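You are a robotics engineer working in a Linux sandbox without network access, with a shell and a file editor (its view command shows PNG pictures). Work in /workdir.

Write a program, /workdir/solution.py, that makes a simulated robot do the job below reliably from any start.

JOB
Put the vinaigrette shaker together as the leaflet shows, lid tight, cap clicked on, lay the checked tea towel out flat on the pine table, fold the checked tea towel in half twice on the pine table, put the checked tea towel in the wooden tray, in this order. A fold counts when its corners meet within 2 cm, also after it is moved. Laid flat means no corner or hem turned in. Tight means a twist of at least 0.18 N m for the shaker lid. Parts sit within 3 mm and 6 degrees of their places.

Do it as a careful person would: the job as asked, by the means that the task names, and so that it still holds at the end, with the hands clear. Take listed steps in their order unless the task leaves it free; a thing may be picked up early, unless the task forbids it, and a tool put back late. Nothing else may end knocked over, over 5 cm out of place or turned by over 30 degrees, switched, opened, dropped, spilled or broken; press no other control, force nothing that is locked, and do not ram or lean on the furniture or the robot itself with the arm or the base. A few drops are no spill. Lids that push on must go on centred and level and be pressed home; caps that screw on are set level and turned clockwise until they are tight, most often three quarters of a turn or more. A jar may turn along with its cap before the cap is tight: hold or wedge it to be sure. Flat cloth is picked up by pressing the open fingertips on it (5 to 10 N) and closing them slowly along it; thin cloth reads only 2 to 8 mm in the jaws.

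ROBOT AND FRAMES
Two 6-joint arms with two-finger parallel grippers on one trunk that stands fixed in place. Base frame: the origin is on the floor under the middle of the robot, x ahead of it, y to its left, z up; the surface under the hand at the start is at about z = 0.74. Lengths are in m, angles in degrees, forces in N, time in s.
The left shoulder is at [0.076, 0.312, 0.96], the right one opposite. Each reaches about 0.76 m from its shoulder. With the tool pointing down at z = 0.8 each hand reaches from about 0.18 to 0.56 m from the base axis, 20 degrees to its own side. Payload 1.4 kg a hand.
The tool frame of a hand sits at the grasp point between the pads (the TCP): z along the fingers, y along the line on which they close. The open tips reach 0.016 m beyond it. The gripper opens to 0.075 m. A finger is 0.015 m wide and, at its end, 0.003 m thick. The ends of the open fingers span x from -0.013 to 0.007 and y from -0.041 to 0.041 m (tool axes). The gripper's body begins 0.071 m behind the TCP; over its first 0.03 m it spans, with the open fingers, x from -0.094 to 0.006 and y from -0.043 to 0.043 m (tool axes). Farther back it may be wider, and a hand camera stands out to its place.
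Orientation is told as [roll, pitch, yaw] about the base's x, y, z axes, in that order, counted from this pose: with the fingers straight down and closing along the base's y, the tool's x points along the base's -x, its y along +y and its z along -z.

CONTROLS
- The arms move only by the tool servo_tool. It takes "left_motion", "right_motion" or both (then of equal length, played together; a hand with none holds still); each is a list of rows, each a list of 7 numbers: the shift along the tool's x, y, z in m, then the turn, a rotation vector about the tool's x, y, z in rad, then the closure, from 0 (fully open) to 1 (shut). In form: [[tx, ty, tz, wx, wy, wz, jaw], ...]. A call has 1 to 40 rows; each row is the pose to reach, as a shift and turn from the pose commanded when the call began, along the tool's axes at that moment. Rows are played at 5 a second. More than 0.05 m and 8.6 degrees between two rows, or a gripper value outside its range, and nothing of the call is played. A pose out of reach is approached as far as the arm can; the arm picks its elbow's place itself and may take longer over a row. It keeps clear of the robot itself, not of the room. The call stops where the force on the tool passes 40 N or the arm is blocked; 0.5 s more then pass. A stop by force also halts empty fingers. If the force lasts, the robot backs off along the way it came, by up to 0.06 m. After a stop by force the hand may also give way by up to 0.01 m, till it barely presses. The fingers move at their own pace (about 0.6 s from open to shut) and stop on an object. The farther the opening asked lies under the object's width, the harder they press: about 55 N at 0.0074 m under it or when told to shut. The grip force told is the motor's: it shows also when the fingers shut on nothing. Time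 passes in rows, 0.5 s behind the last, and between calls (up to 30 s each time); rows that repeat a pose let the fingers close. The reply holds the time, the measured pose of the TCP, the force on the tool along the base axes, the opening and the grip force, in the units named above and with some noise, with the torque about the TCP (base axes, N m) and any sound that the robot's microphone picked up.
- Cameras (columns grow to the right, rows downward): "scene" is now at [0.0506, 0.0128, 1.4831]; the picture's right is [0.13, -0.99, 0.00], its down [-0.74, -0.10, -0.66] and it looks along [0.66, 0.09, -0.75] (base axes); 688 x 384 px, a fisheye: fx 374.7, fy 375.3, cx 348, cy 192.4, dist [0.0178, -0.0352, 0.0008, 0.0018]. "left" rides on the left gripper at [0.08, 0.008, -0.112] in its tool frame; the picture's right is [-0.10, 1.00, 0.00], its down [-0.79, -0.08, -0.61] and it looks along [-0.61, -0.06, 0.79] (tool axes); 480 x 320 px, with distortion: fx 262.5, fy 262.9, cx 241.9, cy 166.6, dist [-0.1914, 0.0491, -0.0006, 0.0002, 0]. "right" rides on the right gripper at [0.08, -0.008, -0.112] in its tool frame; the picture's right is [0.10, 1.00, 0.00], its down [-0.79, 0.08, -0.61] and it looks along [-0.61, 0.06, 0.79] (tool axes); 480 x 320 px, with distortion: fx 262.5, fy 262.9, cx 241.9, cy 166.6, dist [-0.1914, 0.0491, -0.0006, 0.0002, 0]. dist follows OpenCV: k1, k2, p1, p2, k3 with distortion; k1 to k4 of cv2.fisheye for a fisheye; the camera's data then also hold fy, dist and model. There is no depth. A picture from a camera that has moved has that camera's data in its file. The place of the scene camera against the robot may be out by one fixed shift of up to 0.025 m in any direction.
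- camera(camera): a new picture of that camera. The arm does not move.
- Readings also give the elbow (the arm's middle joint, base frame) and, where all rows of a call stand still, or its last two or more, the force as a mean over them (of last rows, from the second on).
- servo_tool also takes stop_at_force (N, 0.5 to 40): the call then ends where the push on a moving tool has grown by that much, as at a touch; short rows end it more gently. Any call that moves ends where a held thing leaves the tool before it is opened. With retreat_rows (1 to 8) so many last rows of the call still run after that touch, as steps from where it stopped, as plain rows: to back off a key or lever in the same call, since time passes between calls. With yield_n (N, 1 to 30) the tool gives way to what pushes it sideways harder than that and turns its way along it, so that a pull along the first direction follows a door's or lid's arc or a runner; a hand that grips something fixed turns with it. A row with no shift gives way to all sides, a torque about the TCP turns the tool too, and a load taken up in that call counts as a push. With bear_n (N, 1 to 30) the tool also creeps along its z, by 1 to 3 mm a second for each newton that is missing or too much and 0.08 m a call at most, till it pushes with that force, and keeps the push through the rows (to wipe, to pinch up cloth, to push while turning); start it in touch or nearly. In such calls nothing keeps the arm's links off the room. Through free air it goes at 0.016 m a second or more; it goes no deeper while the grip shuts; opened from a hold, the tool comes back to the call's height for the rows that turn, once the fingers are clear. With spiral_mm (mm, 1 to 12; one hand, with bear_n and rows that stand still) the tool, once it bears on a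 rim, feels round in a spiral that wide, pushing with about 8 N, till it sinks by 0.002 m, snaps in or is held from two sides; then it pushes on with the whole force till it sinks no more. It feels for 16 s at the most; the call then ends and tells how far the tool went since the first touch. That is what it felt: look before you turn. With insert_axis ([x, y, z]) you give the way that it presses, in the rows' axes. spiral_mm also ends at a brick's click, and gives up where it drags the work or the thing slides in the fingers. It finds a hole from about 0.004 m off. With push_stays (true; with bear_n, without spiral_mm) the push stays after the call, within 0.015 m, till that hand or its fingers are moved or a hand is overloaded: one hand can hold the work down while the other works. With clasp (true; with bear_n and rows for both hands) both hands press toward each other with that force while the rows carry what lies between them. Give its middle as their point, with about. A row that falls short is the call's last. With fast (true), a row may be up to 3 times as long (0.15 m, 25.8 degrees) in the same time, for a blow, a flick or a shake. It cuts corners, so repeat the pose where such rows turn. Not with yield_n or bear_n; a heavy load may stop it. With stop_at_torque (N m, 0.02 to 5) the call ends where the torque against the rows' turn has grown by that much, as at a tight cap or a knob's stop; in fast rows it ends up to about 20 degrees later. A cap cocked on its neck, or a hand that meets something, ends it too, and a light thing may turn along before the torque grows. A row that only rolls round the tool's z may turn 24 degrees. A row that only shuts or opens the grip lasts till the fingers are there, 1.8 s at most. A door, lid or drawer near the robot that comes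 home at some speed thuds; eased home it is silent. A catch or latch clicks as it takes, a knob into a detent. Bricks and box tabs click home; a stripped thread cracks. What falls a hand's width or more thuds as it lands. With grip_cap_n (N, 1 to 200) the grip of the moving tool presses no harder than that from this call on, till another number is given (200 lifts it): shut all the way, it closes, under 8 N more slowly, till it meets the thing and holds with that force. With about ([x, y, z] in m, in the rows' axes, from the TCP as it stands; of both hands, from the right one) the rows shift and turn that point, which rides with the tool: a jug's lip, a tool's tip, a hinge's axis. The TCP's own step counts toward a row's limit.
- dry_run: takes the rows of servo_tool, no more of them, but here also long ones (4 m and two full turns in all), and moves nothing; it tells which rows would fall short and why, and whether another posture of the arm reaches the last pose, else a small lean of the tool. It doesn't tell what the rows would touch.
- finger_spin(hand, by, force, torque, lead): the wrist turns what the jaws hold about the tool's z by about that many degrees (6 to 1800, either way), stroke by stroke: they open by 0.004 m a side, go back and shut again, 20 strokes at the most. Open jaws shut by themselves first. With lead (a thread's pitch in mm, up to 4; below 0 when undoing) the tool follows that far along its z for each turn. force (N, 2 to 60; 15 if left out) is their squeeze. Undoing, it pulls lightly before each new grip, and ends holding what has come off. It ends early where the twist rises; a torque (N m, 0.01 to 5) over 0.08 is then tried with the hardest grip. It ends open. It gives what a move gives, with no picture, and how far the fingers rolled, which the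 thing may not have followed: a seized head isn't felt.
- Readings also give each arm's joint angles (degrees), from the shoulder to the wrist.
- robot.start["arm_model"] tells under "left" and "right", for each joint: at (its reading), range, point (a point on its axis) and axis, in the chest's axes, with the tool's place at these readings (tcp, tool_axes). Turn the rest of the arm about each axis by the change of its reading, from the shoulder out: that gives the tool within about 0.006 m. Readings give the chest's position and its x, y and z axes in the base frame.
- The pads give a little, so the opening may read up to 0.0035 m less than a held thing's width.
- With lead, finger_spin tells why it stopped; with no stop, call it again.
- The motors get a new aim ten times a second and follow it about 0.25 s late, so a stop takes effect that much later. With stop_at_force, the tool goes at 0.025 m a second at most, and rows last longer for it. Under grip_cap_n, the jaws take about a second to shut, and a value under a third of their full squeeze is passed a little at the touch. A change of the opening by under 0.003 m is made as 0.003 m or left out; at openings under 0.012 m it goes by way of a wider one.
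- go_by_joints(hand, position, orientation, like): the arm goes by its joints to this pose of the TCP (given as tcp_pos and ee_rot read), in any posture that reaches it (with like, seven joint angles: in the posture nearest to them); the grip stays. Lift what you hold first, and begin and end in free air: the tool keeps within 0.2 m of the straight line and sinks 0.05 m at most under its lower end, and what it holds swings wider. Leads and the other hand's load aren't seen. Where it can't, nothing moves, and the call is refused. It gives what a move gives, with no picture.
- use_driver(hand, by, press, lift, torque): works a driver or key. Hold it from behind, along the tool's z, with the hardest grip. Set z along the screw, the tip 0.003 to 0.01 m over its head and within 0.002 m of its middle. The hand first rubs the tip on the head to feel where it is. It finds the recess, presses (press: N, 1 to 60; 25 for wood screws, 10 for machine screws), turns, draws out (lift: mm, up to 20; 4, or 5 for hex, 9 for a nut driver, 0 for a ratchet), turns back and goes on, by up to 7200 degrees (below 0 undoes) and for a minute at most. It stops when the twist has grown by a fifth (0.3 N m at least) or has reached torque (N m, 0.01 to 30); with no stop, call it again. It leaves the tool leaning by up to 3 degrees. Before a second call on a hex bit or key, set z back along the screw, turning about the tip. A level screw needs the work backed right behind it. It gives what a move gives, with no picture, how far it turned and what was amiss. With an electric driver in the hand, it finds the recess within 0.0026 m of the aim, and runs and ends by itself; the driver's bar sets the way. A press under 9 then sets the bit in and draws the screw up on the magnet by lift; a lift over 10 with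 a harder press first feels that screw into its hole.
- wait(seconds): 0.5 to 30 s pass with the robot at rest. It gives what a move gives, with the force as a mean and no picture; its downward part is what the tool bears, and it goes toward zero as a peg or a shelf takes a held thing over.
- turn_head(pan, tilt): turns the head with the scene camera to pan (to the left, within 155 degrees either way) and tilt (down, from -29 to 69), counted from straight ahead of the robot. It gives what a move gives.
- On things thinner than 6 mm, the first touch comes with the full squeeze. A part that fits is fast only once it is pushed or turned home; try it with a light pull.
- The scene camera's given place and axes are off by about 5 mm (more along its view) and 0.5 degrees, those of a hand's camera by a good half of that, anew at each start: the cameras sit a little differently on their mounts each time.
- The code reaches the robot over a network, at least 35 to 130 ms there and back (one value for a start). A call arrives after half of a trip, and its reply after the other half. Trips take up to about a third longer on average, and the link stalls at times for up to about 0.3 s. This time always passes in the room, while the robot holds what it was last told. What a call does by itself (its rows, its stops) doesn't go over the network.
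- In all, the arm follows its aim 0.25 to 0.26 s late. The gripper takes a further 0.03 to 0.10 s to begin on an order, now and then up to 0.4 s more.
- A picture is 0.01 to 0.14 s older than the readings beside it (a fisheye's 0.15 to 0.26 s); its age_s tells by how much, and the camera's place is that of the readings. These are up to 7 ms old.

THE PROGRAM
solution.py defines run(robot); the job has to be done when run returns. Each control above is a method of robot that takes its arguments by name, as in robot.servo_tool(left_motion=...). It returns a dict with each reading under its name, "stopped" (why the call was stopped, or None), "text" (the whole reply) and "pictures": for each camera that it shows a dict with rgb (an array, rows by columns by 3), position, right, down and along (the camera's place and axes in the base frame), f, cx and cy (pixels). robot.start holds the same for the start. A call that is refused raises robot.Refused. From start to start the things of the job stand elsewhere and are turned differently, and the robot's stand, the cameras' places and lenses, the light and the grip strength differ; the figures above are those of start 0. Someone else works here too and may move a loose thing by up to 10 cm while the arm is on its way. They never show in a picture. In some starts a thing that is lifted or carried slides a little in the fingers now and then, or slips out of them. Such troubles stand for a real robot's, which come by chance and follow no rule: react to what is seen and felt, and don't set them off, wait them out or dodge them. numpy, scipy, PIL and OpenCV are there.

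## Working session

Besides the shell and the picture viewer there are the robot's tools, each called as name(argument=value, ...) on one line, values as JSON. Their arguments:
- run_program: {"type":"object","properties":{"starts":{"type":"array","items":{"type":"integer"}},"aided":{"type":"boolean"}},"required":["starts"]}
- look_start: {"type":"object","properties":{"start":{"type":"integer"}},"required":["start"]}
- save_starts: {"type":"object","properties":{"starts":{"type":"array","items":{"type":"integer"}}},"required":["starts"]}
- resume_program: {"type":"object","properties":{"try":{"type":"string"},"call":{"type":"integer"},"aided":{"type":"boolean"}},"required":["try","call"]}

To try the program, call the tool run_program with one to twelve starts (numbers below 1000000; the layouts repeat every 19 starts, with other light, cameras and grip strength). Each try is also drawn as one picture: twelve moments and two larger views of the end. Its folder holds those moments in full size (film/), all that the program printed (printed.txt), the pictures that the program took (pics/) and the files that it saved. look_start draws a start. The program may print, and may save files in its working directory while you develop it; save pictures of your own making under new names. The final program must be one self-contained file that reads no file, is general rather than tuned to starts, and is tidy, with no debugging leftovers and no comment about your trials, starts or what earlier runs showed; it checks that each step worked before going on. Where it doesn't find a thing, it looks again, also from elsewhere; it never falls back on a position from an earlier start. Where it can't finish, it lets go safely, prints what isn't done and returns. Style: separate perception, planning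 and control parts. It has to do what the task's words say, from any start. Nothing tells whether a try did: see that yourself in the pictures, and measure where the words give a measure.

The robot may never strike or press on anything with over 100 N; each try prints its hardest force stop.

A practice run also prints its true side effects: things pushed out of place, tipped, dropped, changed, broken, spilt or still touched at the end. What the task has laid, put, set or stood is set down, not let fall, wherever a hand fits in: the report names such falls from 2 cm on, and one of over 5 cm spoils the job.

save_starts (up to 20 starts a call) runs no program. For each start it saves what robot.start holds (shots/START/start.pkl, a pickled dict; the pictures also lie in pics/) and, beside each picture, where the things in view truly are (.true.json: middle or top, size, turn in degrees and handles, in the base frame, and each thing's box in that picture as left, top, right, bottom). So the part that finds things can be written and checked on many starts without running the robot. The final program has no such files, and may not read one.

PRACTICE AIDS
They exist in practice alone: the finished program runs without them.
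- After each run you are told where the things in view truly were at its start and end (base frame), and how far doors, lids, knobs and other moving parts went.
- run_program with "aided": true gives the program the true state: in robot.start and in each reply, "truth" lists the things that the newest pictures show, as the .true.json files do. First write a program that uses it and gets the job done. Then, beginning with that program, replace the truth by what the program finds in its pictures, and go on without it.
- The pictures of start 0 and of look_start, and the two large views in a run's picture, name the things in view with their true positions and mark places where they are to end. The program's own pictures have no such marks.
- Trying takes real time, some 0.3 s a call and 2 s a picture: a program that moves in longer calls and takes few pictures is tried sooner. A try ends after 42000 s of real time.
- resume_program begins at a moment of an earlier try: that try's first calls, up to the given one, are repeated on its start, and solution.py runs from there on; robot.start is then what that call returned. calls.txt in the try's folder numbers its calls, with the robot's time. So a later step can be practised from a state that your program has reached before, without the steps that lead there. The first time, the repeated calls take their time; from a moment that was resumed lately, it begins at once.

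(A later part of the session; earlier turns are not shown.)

```bash
cd /workdir/dev; cat dbg.py build.py x8.py x3.py tr.sh env.py ed.py
```

```text
import pickle, time, zlib, base64, traceback
np.set_printoptions(precision=3, suppress=True, linewidth=200)
LOG = {'calls': [], 'views': [], 'lines': [], 'states': {}, 'data': []}
TRUTH = {}
CALL0 = [0]
def ncall(): return CALL0[0] + len(LOG['calls'])
def trace(*a, level=1):
    s = f'[{ncall()}] ' + ' '.join(f'{x:.4g}' if isinstance(x, (float, np.floating)) else str(x).replace('np.float64', '') for x in a)
    LOG['lines'].append(s)
    if level == 0: print(s)
def trace_view(v): v.call = ncall(); v.truth = dict(TRUTH); LOG['views'].append(v)
def keep(name, *a): LOG['data'].append((ncall(), name, a))
KNOWN = {h + x for h in ('left', 'right') for x in ['_tcp_pos', '_ee_rot', '_force', '_torque', '_opening', '_grip_force', '_joint angles', '_elbow', '_mean force', " joints allow a turn about the tool's z of"]} | {'time', 'chest position', 'chest axes', 'head pan, tilt'}
class Spy:
    def __init__(s, robot):
        s.robot = robot; s.start = robot.start; s.Refused = robot.Refused; s.note(robot.start); s.t0 = time.time()
    def note(s, r):
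        for t in r.get('truth') or []: TRUTH[t['name']] = t
    def __getattr__(s, name):
        def f(**a):
            r = getattr(s.robot, name)(**a); s.note(r)
            LOG['calls'].append((name, a, {k: v for k, v in r.items() if k != 'pictures'}))
            extra = [l for l in r['text'].split('\n') if l.split(':')[0] not in KNOWN and not l.startswith('stops so far')]
            if extra and name != 'camera': trace('   >', ' | '.join(extra)[:300])
            return r
        return f
def plain(o):
    if isinstance(o, Kind): return ("@kind", o.name)
    if isinstance(o, (Pose, View, Slab, Arm, Chain)) or hasattr(o, '__dataclass_fields__') or type(o).__name__ in ('Scene', 'World', 'Layout'):
        return ('@', type(o).__name__, {k: plain(v) for k, v in o.__dict__.items()})
    if isinstance(o, dict): return {plain(k) if isinstance(k, Kind) else k: plain(v) for k, v in o.items()}
    if isinstance(o, list): return [plain(v) for v in o]
    if isinstance(o, tuple): return tuple(plain(v) for v in o)
    return o
def unplain(o):
    if isinstance(o, tuple) and len(o) == 2 and isinstance(o[0], str) and o[0] == "@kind": return KINDS[o[1]]
    if isinstance(o, tuple) and len(o) == 3 and isinstance(o[0], str) and o[0] == '@':
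        x = object.__new__(globals()[o[1]]); x.__dict__.update({k: unplain(v) for k, v in o[2].items()}); return x
    if isinstance(o, dict): return {unplain(k): unplain(v) for k, v in o.items()}
    if isinstance(o, list): return [unplain(v) for v in o]
    if isinstance(o, tuple): return tuple(unplain(v) for v in o)
    return o
def checkpoint(name, rig, extra=None):
    LOG['states'][name] = (ncall(), pickle.dumps(plain((rig.arms, rig.scene_error, extra)))); trace('checkpoint', name)
def restore(robot, blob):
    n, s = pickle.loads(zlib.decompress(base64.b64decode(blob))); CALL0[0] = n
    rig = object.__new__(Rig); rig.robot = robot; rig.reply = robot.start
    rig.arms, rig.scene_error, extra = unplain(pickle.loads(s)); rig.left, rig.right = rig.arms
    return rig, extra
def save_log(robot):
    open('trace.txt', 'w').write('\n'.join(LOG['lines']) + '\n')
    pickle.dump(plain(LOG), open('log.pkl', 'wb')); print('real', round(time.time() - robot.t0), 'calls', ncall())
def debug_run(robot, body):
    robot = Spy(robot)
    try: body(robot)
    except Exception: trace(traceback.format_exc()[-900:], level=0)
    finally: save_log(robot)
def load_log(name): return unplain(pickle.load(open(f'/workdir/runs/{name}/log.pkl', 'rb')))

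TNAMES = {'bottle': 'vinaigrette shaker', 'strainer': 'strainer insert', 'lid': 'shaker lid', 'cap': 'spout cap'}
def verdict(part):
    t = TRUTH.get(TNAMES[part.kind.name])
    return '' if not t else f"err {((part.middle - t['centre']) * 1000).round(1)} t{part.tilt:.0f}/{t['tilt']}"
def truths(*names):
    return ' '.join(f"{n}{TRUTH[TNAMES[n]]['centre']}t{TRUTH[TNAMES[n]]['tilt']}y{TRUTH[TNAMES[n]]['yaw']:.0f}" for n in names or TNAMES if TNAMES[n] in TRUTH)
KINDS = {k.name: k for k in (BOTTLE, STRAINER, LID, CAP)}
"""build.py final | build.py EXPERIMENT.py [try checkpoint]"""
import sys, glob, pickle, zlib, base64
def source(debug):
    s = ''.join(open(f).read() for f in sorted(glob.glob('/workdir/dev/src/*.py')))
    if debug: return s + open('/workdir/dev/dbg.py').read()
    return ''.join(l for l in s.splitlines(True) if '#DBG' not in l)
if __name__ == '__main__':
    if sys.argv[1] == 'final': s = source(False)
    else:
        s = source(True)
        if len(sys.argv) > 2:
            st = pickle.load(open(f'/workdir/runs/{sys.argv[2]}/log.pkl', 'rb'))['states'][sys.argv[3]]
            s += f'\nBLOB = {base64.b64encode(zlib.compress(pickle.dumps(st)))!r}\n'; print('resume', sys.argv[2], 'call', st[0])
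        s += '\n' + open(sys.argv[1]).read() + '\ndef run(robot): debug_run(robot, body)\n'
    compile(s, 'solution.py', 'exec'); open('/workdir/solution.py', 'w').write(s)
def body(robot):
    rig=Rig(robot); layout,views=calibrate(rig); job=ShakerJob(rig,layout,views)
    trace('tray',(layout.tray.centre-TRUTH['wooden tray']['centre'][:2])*1000,wrap(layout.tray.yaw-TRUTH['wooden tray']['yaw']-90,180),'board',(layout.board.centre-TRUTH['prep board']['centre'][:2])*1000)
    checkpoint('cal',rig,(layout,job.parts))
    job.stand_bottle(); checkpoint('stood',rig,(layout,job.parts))
    job.insert_strainer(); checkpoint('strainer',rig,(layout,job.parts))
    job.lower(job.bring(LID,STRAINER,roll=-105),8); trace(truths()); checkpoint('lid',rig,(layout,job.parts,job.held)); job.shot(); trace(truths())
def body(robot):
    rig,board=restore(robot,BLOB); L=rig.left
    rig.look(); g=vec(board.centre-TRUTH['prep board']['centre'][:2],0)
    def T(n): return vec(TRUTH[n]['centre'])+g
    def rep(*ns):
        rig.look(L); trace(*[(n[-6:],TRUTH[n]['centre'],TRUTH[n]['tilt'],TRUTH[n]['yaw']) for n in ns],'F',L.force,'o',L.opening,level=1)
    B,S,D,C='vinaigrette shaker','strainer insert','shaker lid','spout cap'
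    def transit(P,gap=None):
        rig.follow({L:[reaching(L,at_height(L.target.p,0.93),bearing(-L.target.R[:,0])),reaching(L,at_height(P.p,0.93),bearing(-P.R[:,0])),P]},gap=gap)
    def up(h): rig.straight({L:L.target.raised(h)},pace=0.015)
    def pick(p,w,force,yaw=None):
        P=Pose(p,tool_axes(L.outward(p) if yaw is None else yaw)); transit(P.raised(0.035),min(0.075,w+0.025)); rig.look(L)
        rig.straight({L:P.raised(0.005)},pace=0.01); rig.settle({L:P.raised(0.005)}); rig.straight({L:P},least=3)
        trace('at',(L.pose.p-p)*1000); rig.grip([L],0,hold=6,grip_cap_n=force); up(0.04); return P
    def place(p,F,yaw=None):
        P=Pose(p,tool_axes(L.outward(p) if yaw is None else yaw)); transit(P.raised(0.04)); rig.look(L)
        rig.straight({L:P.raised(0.014)},pace=0.01); rig.settle({L:P.raised(0.014)}); rig.look(L)
        rig.straight({L:P},pace=0.004,free=False); trace('down',(L.pose.p-p)*1000,L.force)
        rig.follow({L:[P]},push=-UP*F,least=4); trace('pressed',(L.pose.p-p)*1000,L.force,rotvec_of(L.pose.R@P.R.T)); return P
    def letgo(w):
        rig.follow({L:[L.pose]},least=3,free=False); rig.grip([L],min(0.075,w+0.02),rows=3); up(0.04)
    pick(T(B)+UP*0.045,0.05,25); rep(B); W=vec(0.34,0.07,0.74) if 0 else vec(0.38,0.11,0.74)
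    place(W+UP*0.105,4); letgo(0.06); rep(B)
    top=T(B)+UP*0.06
    pick(T(S)+UP*(0.007-0.005+0.016),0.049,15); rep(S)
    place(top+UP*(0.004-0.005+0.016),5); rep(B,S); letgo(0.049); rep(B,S)
    pick(T(D)+UP*(-0.019+0.020),0.059,40); rep(D); checkpoint('lid',rig,board)
    top=T(B)+UP*0.06; out=L.outward(top)
    P=place(top+UP*(-0.008+0.020),6,out+105); rep(B,S,D); checkpoint('seated',rig,board)
    for stroke in range(3):
        p=L.pose.p; F=(8,20,20)[stroke]
        rig.follow({L:[Pose(p,tool_axes(out+105))]},push=-UP*F,least=4)
        for a in range(105,-105,-35):
            rig.follow({L:[Pose(p,tool_axes(out+a-k)) for k in range(5,36,5)]},push=-UP*F)
            trace('turn',a-35,(L.pose.p-p)*1000,rotvec_of(L.pose.R@L.target.R.T),L.force,L.torque)
            if abs(L.torque[2])>0.6: break
        rep(B,D)
        rig.follow({L:[L.pose]},least=4,free=False); rig.grip([L],0.075,rows=2); q=L.pose.p; up(0.03); rep(B,D)
        if stroke==2 or a>-70: break
        p=at_height(T(D),q[2])
        rig.follow({L:[Pose(p+UP*0.03,tool_axes(out+k)) for k in range(-100,106,15)]}); P=Pose(p,tool_axes(out+105)); rig.straight({L:P},pace=0.01); rig.settle({L:P}); rig.grip([L],0,hold=6,grip_cap_n=50)
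    checkpoint('tight',rig,board)
    pick(T(C)+UP*(-0.0085+0.020),0.027,50); rep(C)
    P=place(T(D)+UP*(0.019-0.012+0.020),8); rep(D,C)
    for F in (15,22,28): rig.follow({L:[P]},push=-UP*F,least=4); trace('cap',(L.pose.p-P.p)*1000,L.force)
    letgo(0.027); rep(B,S,D,C); up(0.02)
#!/bin/bash
# compact trace
python3 - "$@" <<'P'
import sys,re
out=[]
for l in open(f'/workdir/runs/{sys.argv[1]}/trace.txt'):
    l=re.sub(r'\s+',' ',l.strip()).replace('[ ','[').replace(' ]',']').replace('array','')
    m=re.match(r'\[\d+\] settle \[\((.*)\)\]',l)
    if m:
        if out and out[-1].startswith('  s:'): out[-1]+=' '+m[1]
        else: out.append('  s: '+m[1])
    else: out.append(l)
a=int(sys.argv[2]) if len(sys.argv)>2 else 0; b=int(sys.argv[3]) if len(sys.argv)>3 else 10**6; n=0
for l in out:
    m=re.match(r'\[(\d+)\]',l); n=int(m[1]) if m else n
    if a<=n<=b: print(l[:260])
P
import sys; sys.path.insert(0,'/workdir/dev')
import build, mont, glob, json
open('/tmp/sol_dev.py','w').write(build.source(True)); sys.path.insert(0,'/tmp')
from sol_dev import *
import sol_dev
def show(ims,cols=2,scale=1.0,out='/workdir/view/a.png'): mont.mont([np.ascontiguousarray(i) for i in ims],out,cols,scale)
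def sub(f,a,b,n=1):
    f='/workdir/dev/src/'+f if '/' not in f else f
    s=open(f).read(); assert s.count(a)==n,(f,a,s.count(a)); open(f,'w').write(s.replace(a,b))
def cut(f,a,b,new):
    """replace from start of a up to (not including) b; b=None: to the end"""
    f='/workdir/dev/src/'+f if '/' not in f else f
    s=open(f).read(); assert s.count(a)==1,(f,a,s.count(a)); i=s.index(a); j=len(s) if b is None else s.index(b,i+len(a)); open(f,'w').write(s[:i]+new+s[j:])
```

View /workdir/start0/pics/000_scene.png

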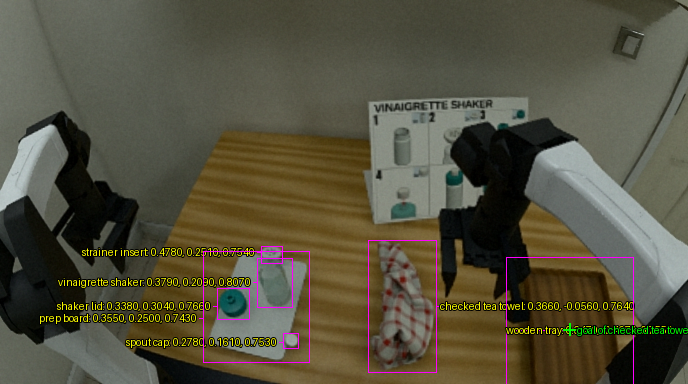

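```bash
cd /workdir; ls runs | tr '\n' ' '; ls start0 start0/pics; cat dev/base2.py | head -150
```

```text
002_start0 003_start0 004_start0 005_start17 005_start3 006_start3 007_start4 008_start4 009_start4 010_start4 011_start4 012_start4 013_start17 013_start22 013_start23 013_start3 013_start36 013_start4 014_start19 014_start20 014_start21 014_start22 014_start23 014_start24 014_start25 014_start26 014_start27 014_start28 015_start21 015_start36 016_start21 017_start22 018_start22 019_start22 020_start29 020_start30 020_start31 020_start32 020_start33 020_start34 020_start35 020_start36 020_start37 021_start20 022_start38 022_start40 022_start44 022_start48 023_start38 023_start48 start0:
pics

start0/pics:
000_left.json
000_left.png
000_right.json
000_right.png
000_scene.json
000_scene.png
import numpy as np, pickle, time, cv2, math
from scipy.spatial.transform import Rotation as Rot
np.set_printoptions(precision=3,suppress=True,linewidth=200)
R0=np.diag([-1.,1,-1])
BASE={'left':np.array([0.06,0.3]),'right':np.array([0.06,-0.3])}
SIDE={'left':1,'right':-1}
V=lambda *a: np.array(a,float)
def rpy2R(rpy): return Rot.from_euler('xyz',rpy,degrees=True).as_matrix()@R0
def rv(v): return cv2.Rodrigues(np.asarray(v,float))[0]
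def lg(R): return Rot.from_matrix(R).as_rotvec()
def tool(yaw,lean=0,toward=None):
    a=np.radians(yaw if toward is None else toward)
    return rv(np.radians(lean)*np.array([np.sin(a),-np.cos(a),0]))@rv([0,0,np.radians(yaw)])@R0
def az(h,p): return np.degrees(np.arctan2(p[1]-BASE[h][1],p[0]-BASE[h][0]))
MF=np.array([[0.,0,1],[0,1,0],[-1,0,0]])
LO=np.array([-148,-88,2,-88,-88,-118.]); HI=np.array([148,118,175,88,88,118.])
def ik(h,p,R):
    w=p-R@[0.044,0,0.1663]-[*BASE[h],0.96]
    a=math.atan2(w[1],w[0]); L=rv([0,0,-a])@R
    yaw=math.asin(np.clip(L[1,2],-1,1)); phi=math.atan2(-L[2,2],L[0,2])
    X=(rv([0,phi,0])@rv([0,0,yaw])).T@L@MF.T; roll=math.atan2(X[2,1],X[1,1])
    u=math.hypot(w[0],w[1])-0.02-0.074*math.cos(phi); v=w[2]+0.074*math.sin(phi)
    l1,l2=0.264,math.hypot(0.245,0.06); c=(u*u+v*v-l1*l1-l2*l2)/(2*l1*l2)
    if abs(c)>1: return None
    e=math.acos(c); q2=math.atan2(u,v)-math.atan2(l2*math.sin(e),l1+l2*c); q3=e+math.atan2(0.06,0.245)
    return np.degrees([a,q2,q3,phi-q2-q3+math.pi/2,yaw,roll])
def margin(h,p,R):
    q=ik(h,np.asarray(p,float),R)
    return -99 if q is None else min((q-LO).min(),(HI-q).min(),q[2]-35)
def fk(h,q,full=False):
    q=np.radians(q); R=np.eye(3); p=V(*BASE[h],0.96); P=[];A=[]
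    for ax,an,off in (((0,0,1),q[0],(0.02,0,0)),((0,1,0),q[1],(0,0,0.264)),((0,1,0),q[2]-np.pi/2,(0.245,0,0.06)),((0,1,0),q[3],(0.074,0,0)),((0,0,1),q[4],(0,0,0)),((1,0,0),q[5],(0.1663,0,-0.044))):
        P.append(p); A.append(R@ax); R=R@rv(V(*ax)*an); p=p+R@off
    return (p,R@MF,np.array(P),np.array(A)) if full else (p,R@MF)
def joints(r,h):
    q=np.array(r[h+'_joint angles'])[[0,1,3,4,5,6]]; s=SIDE[h]
    return V(-s*q[0],q[1],q[2],q[3],s*(q[4]-90),-s*q[5])
def leanfor(h,p,yaw,toward=None,least=0,m=7):
    for l in np.arange(least,100,1.):
        if margin(h,p,tool(yaw,l,toward))>m: return l
    raise Exception(f'unreachable {h} {p} {yaw}')
def auto(h,p,yaw=None,least=0,radial=True):
    a=az(h,p); yaw=a if yaw is None else yaw; t=a if radial else None
    return tool(yaw,leanfor(h,p,yaw,t,least),t)
class Bot:
    def __init__(s,robot):
        s.robot=robot; s.r=robot.start; s.log=[]; s.t0=time.time()
        s.jaw={h:(float(np.clip(1-s.r[h+'_opening']/0.075,0,1)) if s.r[h+'_grip_force']<2 else 1) for h in BASE}
        s.cmd={h:s.pose(h) for h in s.jaw}; s.T={}; s.note(s.r); s.verbose=True
    def call(s,name,**a):
        r=getattr(s.robot,name)(**a); s.note(r)
        s.log.append((name,a,{k:v for k,v in r.items() if k!='pictures'},dict(s.cmd),r.get('pictures')))
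        if 'time' in r: s.r=r
        extra=[l for l in r['text'].split('\n') if l.split(':')[0] not in KNOWN]
        if extra and name!='camera': print('   ',extra)
        return r
    def save(s): pickle.dump(s.log,open('log.pkl','wb')); print('real',round(time.time()-s.t0))
    def note(s,r):
        for t in r.get('truth') or []: s.T[t['name']]=t
    def pose(s,h): return np.array(s.r[h+'_tcp_pos']),rpy2R(s.r[h+'_ee_rot'])
    def cam(s,c): return s.call('camera',camera=c)['pictures'][c]
    def wait(s,t): return s.call('wait',seconds=t)
    def head(s,pan,tilt): s.call('turn_head',pan=pan,tilt=tilt)
    def play(s,paths,**kw):
        n=len(next(iter(paths.values())))
        for h,P in paths.items():
            m=min(margin(h,p,R) for p,R,j in P)
            if m<0: print('!! margin',h,m)
        for i in range(0,n,40):
            a={}
            for h,P in paths.items():
                p0,Rc=s.cmd[h]
                a[h+'_motion']=[[float(x) for x in [*(Rc.T@(p-p0)),*lg(Rc.T@R),j]] for p,R,j in P[i:i+40]]
                s.cmd[h]=P[i:i+40][-1][:2]
            s.call('servo_tool',**a,**kw)
            for h,P in paths.items():
                p,R,j=P[i:i+40][-1]; s.jaw[h]=j
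                if s.r['stopped'] or 'bear_n' in kw or 'yield_n' in kw: s.cmd[h]=s.pose(h)
                pm,Rm=s.pose(h)
                if s.verbose: print(len(s.log),h[0],p,'e',((pm-p)*1000).round().astype(int),np.degrees(lg(Rm@R.T)).round(1),'F',s.r[h+'_force'],'o',s.r[h+'_opening'],s.r['stopped'] or '')
            if s.r['stopped']: break
        return s.r
    def go(s,step=0.04,hold=0,n=1,opts={},**goal):
        G={h:(np.array(g[0],float),g[1] if g[1] is not None else s.cmd[h][1],g[2] if len(g)>2 else s.jaw[h]) for h,g in goal.items()}
        for h,(p,R,j) in G.items():
            p0,Rc=s.cmd[h]
            n=int(max(n,np.ceil(np.linalg.norm(p-p0)/step),np.ceil(np.linalg.norm(lg(Rc.T@R))/0.13)))
        P={}
        for h,(p,R,j) in G.items():
            p0,Rc=s.cmd[h]; w=lg(Rc.T@R)
            P[h]=[(p0+(p-p0)*k/n,Rc@rv(w*k/n),s.jaw[h]+(j-s.jaw[h])*k/n) for k in range(1,n+1)]
            P[h]+=[P[h][-1]]*hold
        return s.play(P,**opts)
    def move(s,h,p,R=None,jaw=None,step=0.04,hold=0,n=1,**kw):
        return s.go(step=step,hold=hold,n=n,opts=kw,**{h:(p,R,s.jaw[h] if jaw is None else jaw)})
    def rel(s,h,d,**kw): return s.move(h,s.cmd[h][0]+d,**kw)
    def park(s,*hs):
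        s.go(**{h:([0.2,0.5*SIDE[h],1.0],tool(40*SIDE[h],10),0) for h in hs or BASE})
    def corners(s):
        t=s.T['checked tea towel']; print('towel',t['own_corners'],t['lies_open'],t['top_z']); return np.array(t['own_corners'])
KNOWN={h+x for h in BASE for x in ['_tcp_pos','_ee_rot','_force','_torque','_opening','_grip_force','_joint angles','_elbow','_mean force'," joints allow a turn about the tool's z of"]}|{'time','chest position','chest axes','head pan, tilt'}
KQ=V(80,75,80,14,10,10)
def pushed(h,p,R,F):
    q=ik(h,p,R); _,_,P,A=fk(h,q,True)
    return fk(h,q+np.degrees(np.cross(A,p-P)@F/KQ))
def path(b,goals,step=0.04,**kw):
    """goals: hand -> list of (p,yaw); lean chosen as needed, radial"""
    P={h:[] for h in goals}; cur=dict(b.cmd)
    for k in range(len(next(iter(goals.values())))):
        G={h:(V(*g[k][0]),g[k][1] if np.ndim(g[k][1])==2 else auto(h,g[k][0],g[k][1])) for h,g in goals.items()}
        n=int(max(max(np.ceil(np.linalg.norm(G[h][0]-cur[h][0])/step),np.ceil(np.linalg.norm(lg(cur[h][1].T@G[h][1]))/0.11),1) for h in G))
        for h in G:
            p0,Rc=cur[h]; w=lg(Rc.T@G[h][1])
            for i in range(1,n+1):
                p=p0+(G[h][0]-p0)*i/n; R=Rc@rv(w*i/n); a=np.radians(az(h,p)); ax=V(np.sin(a),-np.cos(a),0)
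                for e in [0]+[s*x for x in range(1,40) for s in (1,-1)]:
                    if margin(h,p,rv(ax*np.radians(e))@R)>3: R=rv(ax*np.radians(e))@R; break
                P[h].append((p,R,b.jaw[h]))
            cur[h]=P[h][-1][:2]
    return b.play(P,**kw)
def pinch(b,h,c,yaw,gap=0.035,F=7,pics=False):
    tip=V(c[0],c[1],0.74)
    for l in [0]+[s*x for x in range(1,45) for s in (1,-1)]:
        R=tool(yaw,l); p=tip-R[:,2]*0.016
        if margin(h,p,R)>7 and margin(h,p+[0,0,0.06],R)>3: break
    else: raise Exception('no pinch')
    b.jaw[h]=1-gap/0.075
    path(b,{h:[(p+[0,0,0.14],yaw),(p+[0,0,0.05],R),(p+[0,0,0.01],R)]})
    if pics: b.cam(h)
    e=b.pose(h)[0]-p; e[2]=0
    pp,RR=pushed(h,p-e*0.8,R,V(0,0,-F))
    b.move(h,pp-[0,0,0.004],RR,step=0.01,hold=1)
    b.move(h,pp-[0,0,0.004],RR,jaw=1,n=8,hold=2)
    if pics: b.cam(h)
    b.move(h,p+[0,0,0.05],R,step=0.02)
    if pics: b.cam(h)
def release(b,*hs,gap=0.03):
    b.go(n=3,hold=1,**{h:(b.cmd[h][0],None,1-gap/0.075) for h in hs})
    path(b,{h:[(b.cmd[h][0]+[0,0,0.12],None)] for h in hs})
PLAY=V(0.45,1.1,0.8,0.6,0.65,0.6)
def settle(b,h,p,R,tol=0.0015,tries=4,say=True):
    qt=ik(h,p,R); hist=[]; vb=b.verbose; b.verbose=False
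    for k in range(tries+1):
        pm,Rm=b.pose(h); q=ik(h,pm,Rm); e=qt-q; hist.append(round(float(np.linalg.norm(pm-p))*1000,1))
        if np.linalg.norm(pm-p)<tol and abs(e).max()<0.7 or k==tries: break
        qc=ik(h,*b.cmd[h]); z=qc-q
        if k:
            moved=abs(q-q0)>0.12
            z=np.where(moved,np.sign(q-q0)*PLAY,z)
            z=np.where(~moved&(np.sign(e)*z>0.6*PLAY),np.sign(e)*0.6*PLAY,z)
```

```bash
cd /workdir/dev; cat > q4.py <<'E'
from env import *
st=pickle.load(open(glob.glob('/workdir/**/start.pkl',recursive=True)[0],'rb'))
L,R=Arm('left',st),Arm('right',st)
for z in (0.98,1.0,1.02,1.04):
  for x,y in ((0.30,0.22),(0.33,0.2),(0.36,0.18),(0.36,0.22),(0.40,0.16),(0.40,0.2)):
    p=vec(x,y,z); o=L.outward(p)
    ml=min(L.margin(Pose(p,tool_axes(o+a))) for a in range(-100,101,20))
    q=p-UP*0.095; o=R.outward(q)
    print(z,x,y,round(ml,1),[(l,round(R.margin(Pose(q,tool_axes(o,l))),0),round(R.margin(Pose(q,tool_axes(o,l)).backed(0.07)),0)) for l in (80,90)], R.joints_for(Pose(q,tool_axes(o,90))))
E
python3 q4.py 2>&1 | sed 's/np.float64//g'
```

```text
0.98 0.3 0.22 12.3 [(80, (33.0), (26.0)), (90, (14.0), (2.0))] [ 65.225  44.807 118.889 -74.346  -0.     -0.   ]
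0.98 0.33 0.2 11.0 [(80, (32.0), (25.0)), (90, (13.0), (1.0))] [ 61.631  44.308 120.129 -75.086   0.      0.   ]
0.98 0.36 0.18 8.6 [(80, (32.0), (25.0)), (90, (13.0), (1.0))] [ 57.995  44.065 120.736 -75.451   0.      0.   ]
0.98 0.36 0.22 9.6 [(80, (37.0), (29.0)), (90, (18.0), (7.0))] [ 60.018  48.08  110.98  -69.71   -0.     -0.   ]
0.98 0.4 0.16 3.1 [(80, (32.0), (26.0)), (90, (14.0), (2.0))] [ 53.531  44.728 119.084 -74.462   0.      0.   ]
0.98 0.4 0.2 5.1 [(80, (37.0), (30.0)), (90, (19.0), (7.0))] [ 55.784  48.622 109.701 -68.973   0.      0.   ]
1.0 0.3 0.22 7.8 [(80, (36.0), (31.0)), (90, (17.0), (7.0))] [ 65.225  40.981 119.264 -70.895  -0.     -0.   ]
1.0 0.33 0.2 6.4 [(80, (36.0), (30.0)), (90, (16.0), (6.0))] [ 61.631  40.429 120.506 -71.584   0.      0.   ]
1.0 0.36 0.18 3.8 [(80, (35.0), (30.0)), (90, (16.0), (6.0))] [ 57.995  40.159 121.114 -71.923   0.      0.   ]
1.0 0.36 0.22 4.9 [(80, (40.0), (34.0)), (90, (21.0), (11.0))] [ 60.018  44.551 111.345 -66.546  -0.     -0.   ]
1.0 0.4 0.16 -2.2 [(80, (36.0), (31.0)), (90, (17.0), (6.0))] [ 53.531  40.894 119.459 -71.003   0.      0.   ]
1.0 0.4 0.2 0.0 [(80, (41.0), (34.0)), (90, (22.0), (11.0))] [ 55.784  45.135 110.065 -65.849   0.      0.   ]
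1.02 0.3 0.22 3.2 [(80, (40.0), (36.0)), (90, (21.0), (11.0))] [ 65.225  37.306 119.282 -67.238  -0.     -0.   ]
1.02 0.33 0.2 1.7 [(80, (40.0), (35.0)), (90, (20.0), (11.0))] [ 61.631  36.7   120.524 -67.874   0.      0.   ]
1.02 0.36 0.18 -1.2 [(80, (39.0), (35.0)), (90, (20.0), (10.0))] [ 57.995  36.403 121.132 -68.186   0.      0.   ]
1.02 0.36 0.22 0.0 [(80, (44.0), (38.0)), (90, (25.0), (15.0))] [ 60.018  41.174 111.362 -63.186  -0.     -0.   ]
1.02 0.4 0.16 -8.3 [(80, (40.0), (36.0)), (90, (21.0), (11.0))] [ 53.531  37.211 119.476 -67.337   0.      0.   ]
1.02 0.4 0.2 -5.5 [(80, (44.0), (39.0)), (90, (25.0), (15.0))] [ 55.784  41.8   110.082 -62.532   0.      0.   ]
1.04 0.3 0.22 -1.6 [(80, (44.0), (41.0)), (90, (25.0), (16.0))] [ 65.225  33.812 118.943 -63.404  -0.     -0.   ]
1.04 0.33 0.2 -3.2 [(80, (44.0), (40.0)), (90, (24.0), (16.0))] [ 61.631  33.154 120.182 -63.987   0.      0.   ]
1.04 0.36 0.18 -6.5 [(80, (43.0), (40.0)), (90, (24.0), (15.0))] [ 57.995  32.831 120.79  -64.271   0.      0.   ]
1.04 0.36 0.22 -5.1 [(80, (47.0), (43.0)), (90, (28.0), (19.0))] [ 60.018  37.971 111.032 -59.654  -0.     -0.   ]
1.04 0.4 0.16 -15.8 [(80, (44.0), (40.0)), (90, (25.0), (16.0))] [ 53.531  33.709 119.137 -63.496   0.      0.   ]
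1.04 0.4 0.2 -11.9 [(80, (48.0), (43.0)), (90, (29.0), (20.0))] [ 55.784  38.639 109.753 -59.042   0.      0.   ]
```

```bash
cd /workdir/dev; cat > /tmp/e.py <<'E'
import sys; sys.path.insert(0,'/workdir/dev')
from ed import *
cut('52_shaker.py','    def pick(self, kind, pose):','    def measure_held','''    def grasp(self, kind, pose):
        """Takes hold of a part with the tool at this pose, after a last look at it."""
        rig, arm, part = self.rig, self.arm, self.parts[kind]
        if pose is None:
            raise Trouble(f"there is no way to take the {kind.name}")
        rig.travel(arm, pose.raised(0.04), min(OVERHEAD, pose.p[2] + 0.04 + norm((pose.p - arm.target.p)[:2]) * 5),
                   hold=3, gap=gap_for(kind))
        seen, support = fit_part(part, [self.shot()], vec(4, 4, 4 if part.tilt > 60 else 0.5, 1, 1), (8, 5, 3, 2))
        shift = at_height(seen.middle - part.middle, 0)
        trace("last look", support, shift * 1000)  #DBG
        del self.parts[kind]
        if support < 0.7 * kind.doubt or norm(shift) > 0.01:
            raise Trouble(f"the {kind.name} is no longer where it was")
        pose = pose.shifted(shift)
        rig.straight({arm: pose.raised(0.006)}, pace=0.012)
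        rig.settle({arm: pose.raised(0.006)}, within=0.0025)
        rig.straight({arm: pose}, least=3)
        grip = arm.pose.inverse().then(part.pose.shifted(shift))
        rig.grip([arm], 0, hold=7, grip_cap_n=GRASPS[kind].force)
        trace("gripped", arm.opening, (arm.pose.p - pose.p) * 1000)  #DBG
        if not holds(arm, kind):
            self.let_go(kind)
            raise Trouble(f"the {kind.name} is not in the fingers as it should be")
        self.held = Part(kind, centred(grip, kind))

    def pick(self, kind, pose):
        self.grasp(kind, pose)
        self.rig.straight({self.arm: self.arm.target.raised(0.04)}, pace=0.012)

''')
sub('52_shaker.py','''vec(2, 2, 0.3, 0.1, 0.1), (5, 3, 2))''','''vec(3, 3, 0.3, 0.1, 0.1), (8, 5, 3, 2))''')
sub('52_shaker.py','''or norm(shift) > 0.006:''','''or norm(shift) > 0.01:''')
cut('52_shaker.py','    def insert_strainer(self):',None,'''    def press(self, kind, force, gap):
        """Presses a fitted part home with the fingertips, one of them on its higher side."""
        arm, part = self.arm, self.parts[kind]
        out = arm.outward(part.top)
        yaw = out + wrap(bearing(part.axis) + 90 - out, 180) * (part.tilt > 3)
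        pose = reaching(arm, part.top, yaw).backed(0.016)
        self.rig.travel(arm, pose.raised(0.025), pose.p[2] + 0.025, gap=gap, grip_cap_n=10)
        self.lower(pose, force)
        self.rig.relax(arm)
        self.rig.straight({arm: pose.raised(0.03)}, pace=0.012)

    def press_home(self, kind, forces, gap):
        for force in (*forces, None):
            aside, above, tilt = self.inspect(kind)
            if aside < 0.004 and above < 0.0018 and tilt < 5:
                return
            if force is None or aside > 0.01:
                raise Trouble(f"the {kind.name} does not go home")
            self.press(kind, force, gap)

    def insert_strainer(self):
        self.lower(self.bring(STRAINER, BOTTLE), 5)
        self.let_go(STRAINER)
        self.press_home(STRAINER, (14, 20, 25), 0.026)

    def lid_grasp(self, roll):
        """The tool's pose on the seated lid at this wrist roll."""
        point = self.parts[LID].at(GRASPS[LID].height)
        return reaching(self.arm, point, self.arm.outward(point) - roll)

    def screw(self, most=220, **options):
        """Turns the held lid clockwise, as far as the wrist goes. Tells whether a stop came."""
        arm, poses = self.arm, []
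        foot = arm.target.then(self.held.pose).p
        for angle in range(5, most + 1, 5):
            pose = arm.target.turned(rotation(-UP * angle), foot).raised(-THREAD_PITCH * angle / 360)
            if arm.margin(pose) < 3:
                break
            poses.append(pose)
        return bool(poses) and self.rig.follow({arm: poses}, free=False, **options)

    def start_lid(self):
        """Sets the lid on and runs it down its thread, while pressing keeps the bottle from turning."""
        rig, arm = self.rig, self.arm
        pose = self.bring(LID, STRAINER, roll=-STROKE)
        for stroke in range(2):
            if stroke:
                self.grasp(LID, self.lid_grasp(-STROKE))
                rig.follow({arm: [arm.target]}, push=-UP * 18, least=4)
            else:
                self.lower(pose, 18)
            z0 = arm.pose.p[2]  #DBG
            self.screw(push=-UP * 18)
            trace("stroke", (arm.pose.p[2] - z0) * 1000, arm.q[5], arm.force, arm.torque)  #DBG
            self.let_go(LID)
            self.parts[LID] = standing(LID, self.parts[LID].pose.p)

    def tighten_lid(self):
        rig, left, right = self.rig, self.rig.left, self.rig.right
        self.pick(LID, self.lid_grasp(-STROKE))
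        high = plan_placing(left, self.held.pose, standing(LID, MEETING), self.room(BOTTLE, STRAINER, LID), -STROKE)
        rig.travel(left, high)
        hold = bottle_hold(right, left.pose.then(self.held.pose).p)
        rig.follow({right: [hold.backed(0.07).raised(0.06), hold.backed(0.07)]}, gap=WIDEST)
        rig.straight({right: hold}, pace=0.015)
        rig.look(right); rig.look(left); rig.look(); trace("hold", (right.pose.p - hold.p) * 1000, truths('bottle', 'lid'), hold.p)  #DBG
        rig.grip([right], 0, hold=7, grip_cap_n=40)
        trace("holding", right.opening, right.force, left.force, left.torque, right.torque)  #DBG
''')
sub('52_shaker.py','class ShakerJob:','''def holds(arm, kind):
    return 1.6 * kind.radius - 0.003 < arm.opening < 2 * kind.radius + 0.004


class ShakerJob:''')
open('/workdir/dev/src/30_planning.py','a').write('''

STROKE, THREAD_PITCH = 105, 0.004
MEETING = vec(0.36, 0.22, 0.97)


def bottle_hold(arm, lid_foot):
    """The level pose in which this arm holds the bottle that hangs from its lid."""
    point = lid_foot - UP * 0.075
    return Pose(point, tool_axes(arm.outward(point), 90))
''')
E
python3 /tmp/e.py
cat > x10.py <<'E'
def body(robot):
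    rig=Rig(robot); layout,views=calibrate(rig); job=ShakerJob(rig,layout,views)
    checkpoint('cal',rig,(layout,job.parts))
    job.stand_bottle(); checkpoint('stood',rig,(layout,job.parts))
    job.insert_strainer(); checkpoint('strainer',rig,(layout,job.parts))
    job.start_lid(); job.shot(); trace(truths(),level=0); checkpoint('lid',rig,(layout,job.parts))
    job.tighten_lid(); checkpoint('held',rig,(layout,job.parts,job.held))
    L,R=rig.arms
    for k in range(20):
        job.screw(most=10,least=5)
        trace('turn',L.q[5],rotvec_of(L.pose.R@L.target.R.T),L.torque,R.torque,L.force,R.force)
        if k%4==3: rig.look(); trace(truths('bottle','lid'))
E
python3 build.py x10.py
```

```text
(no output)
```

run_program(starts=[38,40,48], aided=true)

```text
start 38: the program ran to its end; ended at 355 s after 166 calls; force stops 0; side effects: shaker is still touched; shaker lid is still touched; picture: runs/024_start38/film.png
truly, at the start (base frame, m): vinaigrette shaker middle [0.379, 0.209, 0.807], turned 16.0 degrees; strainer insert middle [0.478, 0.251, 0.754], turned 120.0 degrees; shaker lid middle [0.338, 0.304, 0.766], turned -9.0 degrees; spout cap middle [0.278, 0.161, 0.753], turned -159.0 degrees; checked tea towel middle [0.366, -0.056, 0.764], its own corners [[0.399, -0.111, 0.741], [0.241, -0.029, 0.741], [0.31, -0.112, 0.751], [0.552, -0.01, 0.741]], 16% lying open; pine table top [0.535, -0.1, 0.74], turned -90.0 degrees; linen tray top [0.347, -0.467, 0.745], turned -91.0 degrees; prep board middle [0.356, 0.25, 0.743], turned -92.0 degrees
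truly, at the end (base frame, m): vinaigrette shaker middle [0.367, 0.212, 0.933], turned -21.0 degrees; strainer insert middle [0.364, 0.215, 0.991], turned 67.0 degrees; shaker lid middle [0.365, 0.215, 0.995], turned 179.0 degrees; spout cap middle [0.278, 0.16, 0.753], turned -159.0 degrees; checked tea towel middle [0.366, -0.056, 0.764], its own corners [[0.399, -0.111, 0.741], [0.241, -0.029, 0.741], [0.31, -0.112, 0.751], [0.552, -0.01, 0.741]], 16% lying open; pine table top [0.535, -0.1, 0.74], turned -90.0 degrees; linen tray top [0.347, -0.467, 0.745], turned -91.0 degrees; prep board middle [0.356, 0.25, 0.743], turned -92.0 degrees
[125] bottle[0.39, 0.115, 0.8]t0y-41 strainer[0.39, 0.116, 0.859]t0y47 lid[0.39, 0.115, 0.864]t0y-15 cap[0.278, 0.16, 0.753]t23y-159
real 562 calls 166

start 40: the program ran to its end; ended at 311 s after 137 calls; force stops 0; side effects: none; picture: runs/024_start40/film.png
truly, at the start (base frame, m): vinaigrette shaker middle [0.562, 0.237, 0.768], turned 83.0 degrees; strainer insert middle [0.364, 0.342, 0.754], turned 13.0 degrees; shaker lid middle [0.264, 0.346, 0.766], turned -23.0 degrees; spout cap middle [0.333, 0.216, 0.755], turned -74.0 degrees; checked tea towel middle [0.435, -0.066, 0.766], its own corners [[0.465, -0.124, 0.741], [0.314, -0.036, 0.741], [0.35, -0.122, 0.741], [0.614, -0.011, 0.741]], 16% lying open; pine table top [0.535, -0.05, 0.74], turned -90.0 degrees; linen tray top [0.325, -0.364, 0.745], turned -98.0 degrees; prep board middle [0.36, 0.299, 0.743], turned -93.0 degrees; wooden tray middle [0.325, -0.364, 0.755], turned -98.0 degrees
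truly, at the end (base frame, m): vinaigrette shaker middle [0.329, 0.074, 0.8], turned 174.0 degrees; shaker lid middle [0.335, 0.08, 0.872], turned 174.0 degrees; spout cap middle [0.333, 0.216, 0.755], turned -74.0 degrees; checked tea towel middle [0.435, -0.066, 0.766], its own corners [[0.465, -0.124, 0.741], [0.314, -0.036, 0.741], [0.35, -0.122, 0.741], [0.614, -0.011, 0.741]], 16% lying open; pine table top [0.535, -0.05, 0.74], turned -90.0 degrees; linen tray top [0.325, -0.364, 0.745], turned -98.0 degrees; prep board middle [0.36, 0.299, 0.743], turned -93.0 degrees; wooden tray middle [0.325, -0.364, 0.755], turned -98.0 degrees
[137] Traceback (most recent call last):
  File "solution.py", line 1805, in debug_run
    try: body(robot)
         ~~~~^^^^^^^
  File "solution.py", line 1823, in body
    job.start_lid(); job.shot(); trace(truths(),level=0); checkpoint('lid',rig,(layout,job.parts))
    ~~~~~~~~~~~~~^^
  File "solution.py", line 1729, in start_lid
    self.grasp(LID, self.lid_grasp(-STROKE))
    ~~~~~~~~~~^^^^^^^^^^^^^^^^^^^^^^^^^^^^^^
  File "solution.py", line 1565, in grasp
    raise Trouble(f"the {kind.name} is no longer where it was")
<run_path>.Trouble: the lid is no longer where it was

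real 378 calls 137

start 48: the program ran to its end; ended at 304 s after 132 calls; force stops 0; side effects: shaker lid is still touched; picture: runs/024_start48/film.png
truly, at the start (base frame, m): vinaigrette shaker middle [0.458, 0.108, 0.8], turned -180.0 degrees; strainer insert middle [0.391, 0.342, 0.752], turned 60.0 degrees; shaker lid middle [0.251, 0.28, 0.766], turned 120.0 degrees; spout cap middle [0.321, 0.061, 0.748], turned -24.0 degrees; checked tea towel middle [0.406, -0.083, 0.765], its own corners [[0.442, -0.136, 0.741], [0.28, -0.06, 0.742], [0.319, -0.151, 0.741], [0.585, -0.033, 0.741]], 16% lying open; pine table top [0.535, -0.1, 0.74], turned -90.0 degrees; linen tray top [0.348, -0.493, 0.745], turned -86.0 degrees; prep board middle [0.355, 0.25, 0.743], turned -90.0 degrees; wooden tray middle [0.348, -0.493, 0.755], turned -86.0 degrees
truly, at the end (base frame, m): vinaigrette shaker middle [0.437, 0.117, 0.882], turned -137.0 degrees; shaker lid middle [0.435, 0.117, 0.946], turned 125.0 degrees; spout cap middle [0.321, 0.061, 0.748], turned -24.0 degrees; checked tea towel middle [0.406, -0.083, 0.765], its own corners [[0.442, -0.136, 0.741], [0.28, -0.06, 0.742], [0.319, -0.151, 0.741], [0.585, -0.033, 0.741]], 16% lying open; linen tray top [0.348, -0.493, 0.745], turned -86.0 degrees; prep board middle [0.355, 0.25, 0.743], turned -90.0 degrees; wooden tray middle [0.348, -0.493, 0.755], turned -86.0 degrees; shaker leaflet middle [0.751, -0.127, 0.873], turned -99.0 degrees
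[124] bottle[0.432, 0.117, 0.8]t0y-138 strainer[0.432, 0.117, 0.859]t0y2 lid[0.432, 0.117, 0.864]t0y125 cap[0.321, 0.061, 0.748]t0y-24
[132] Traceback (most recent call last):
  File "solution.py", line 1805, in debug_run
    try: body(robot)
         ~~~~^^^^^^^
  File "solution.py", line 1824, in body
    job.tighten_lid(); checkpoint('held',rig,(layout,job.parts,job.held))
    ~~~~~~~~~~~~~~~^^
  File "solution.py", line 1743, in tighten_lid
    rig.travel(left, high)
    ~~~~~~~~~~^^^^^^^^^^^^
  File "solution.py", line 1463, in travel
    self.follow({arm: [overhead(arm, pose, height), pose]}, **options)
                       ~~~~~~~~^^^^^^^^^^^^^^^^^^^
  File "solution.py", line 1033, in overhead
    raised = Pose(at_height(pose.p, max(pose.p[2], height)), pose.R)
                            ^^^^^^
AttributeError: 'NoneType' object has no attribute 'p'

real 371 calls 132
```

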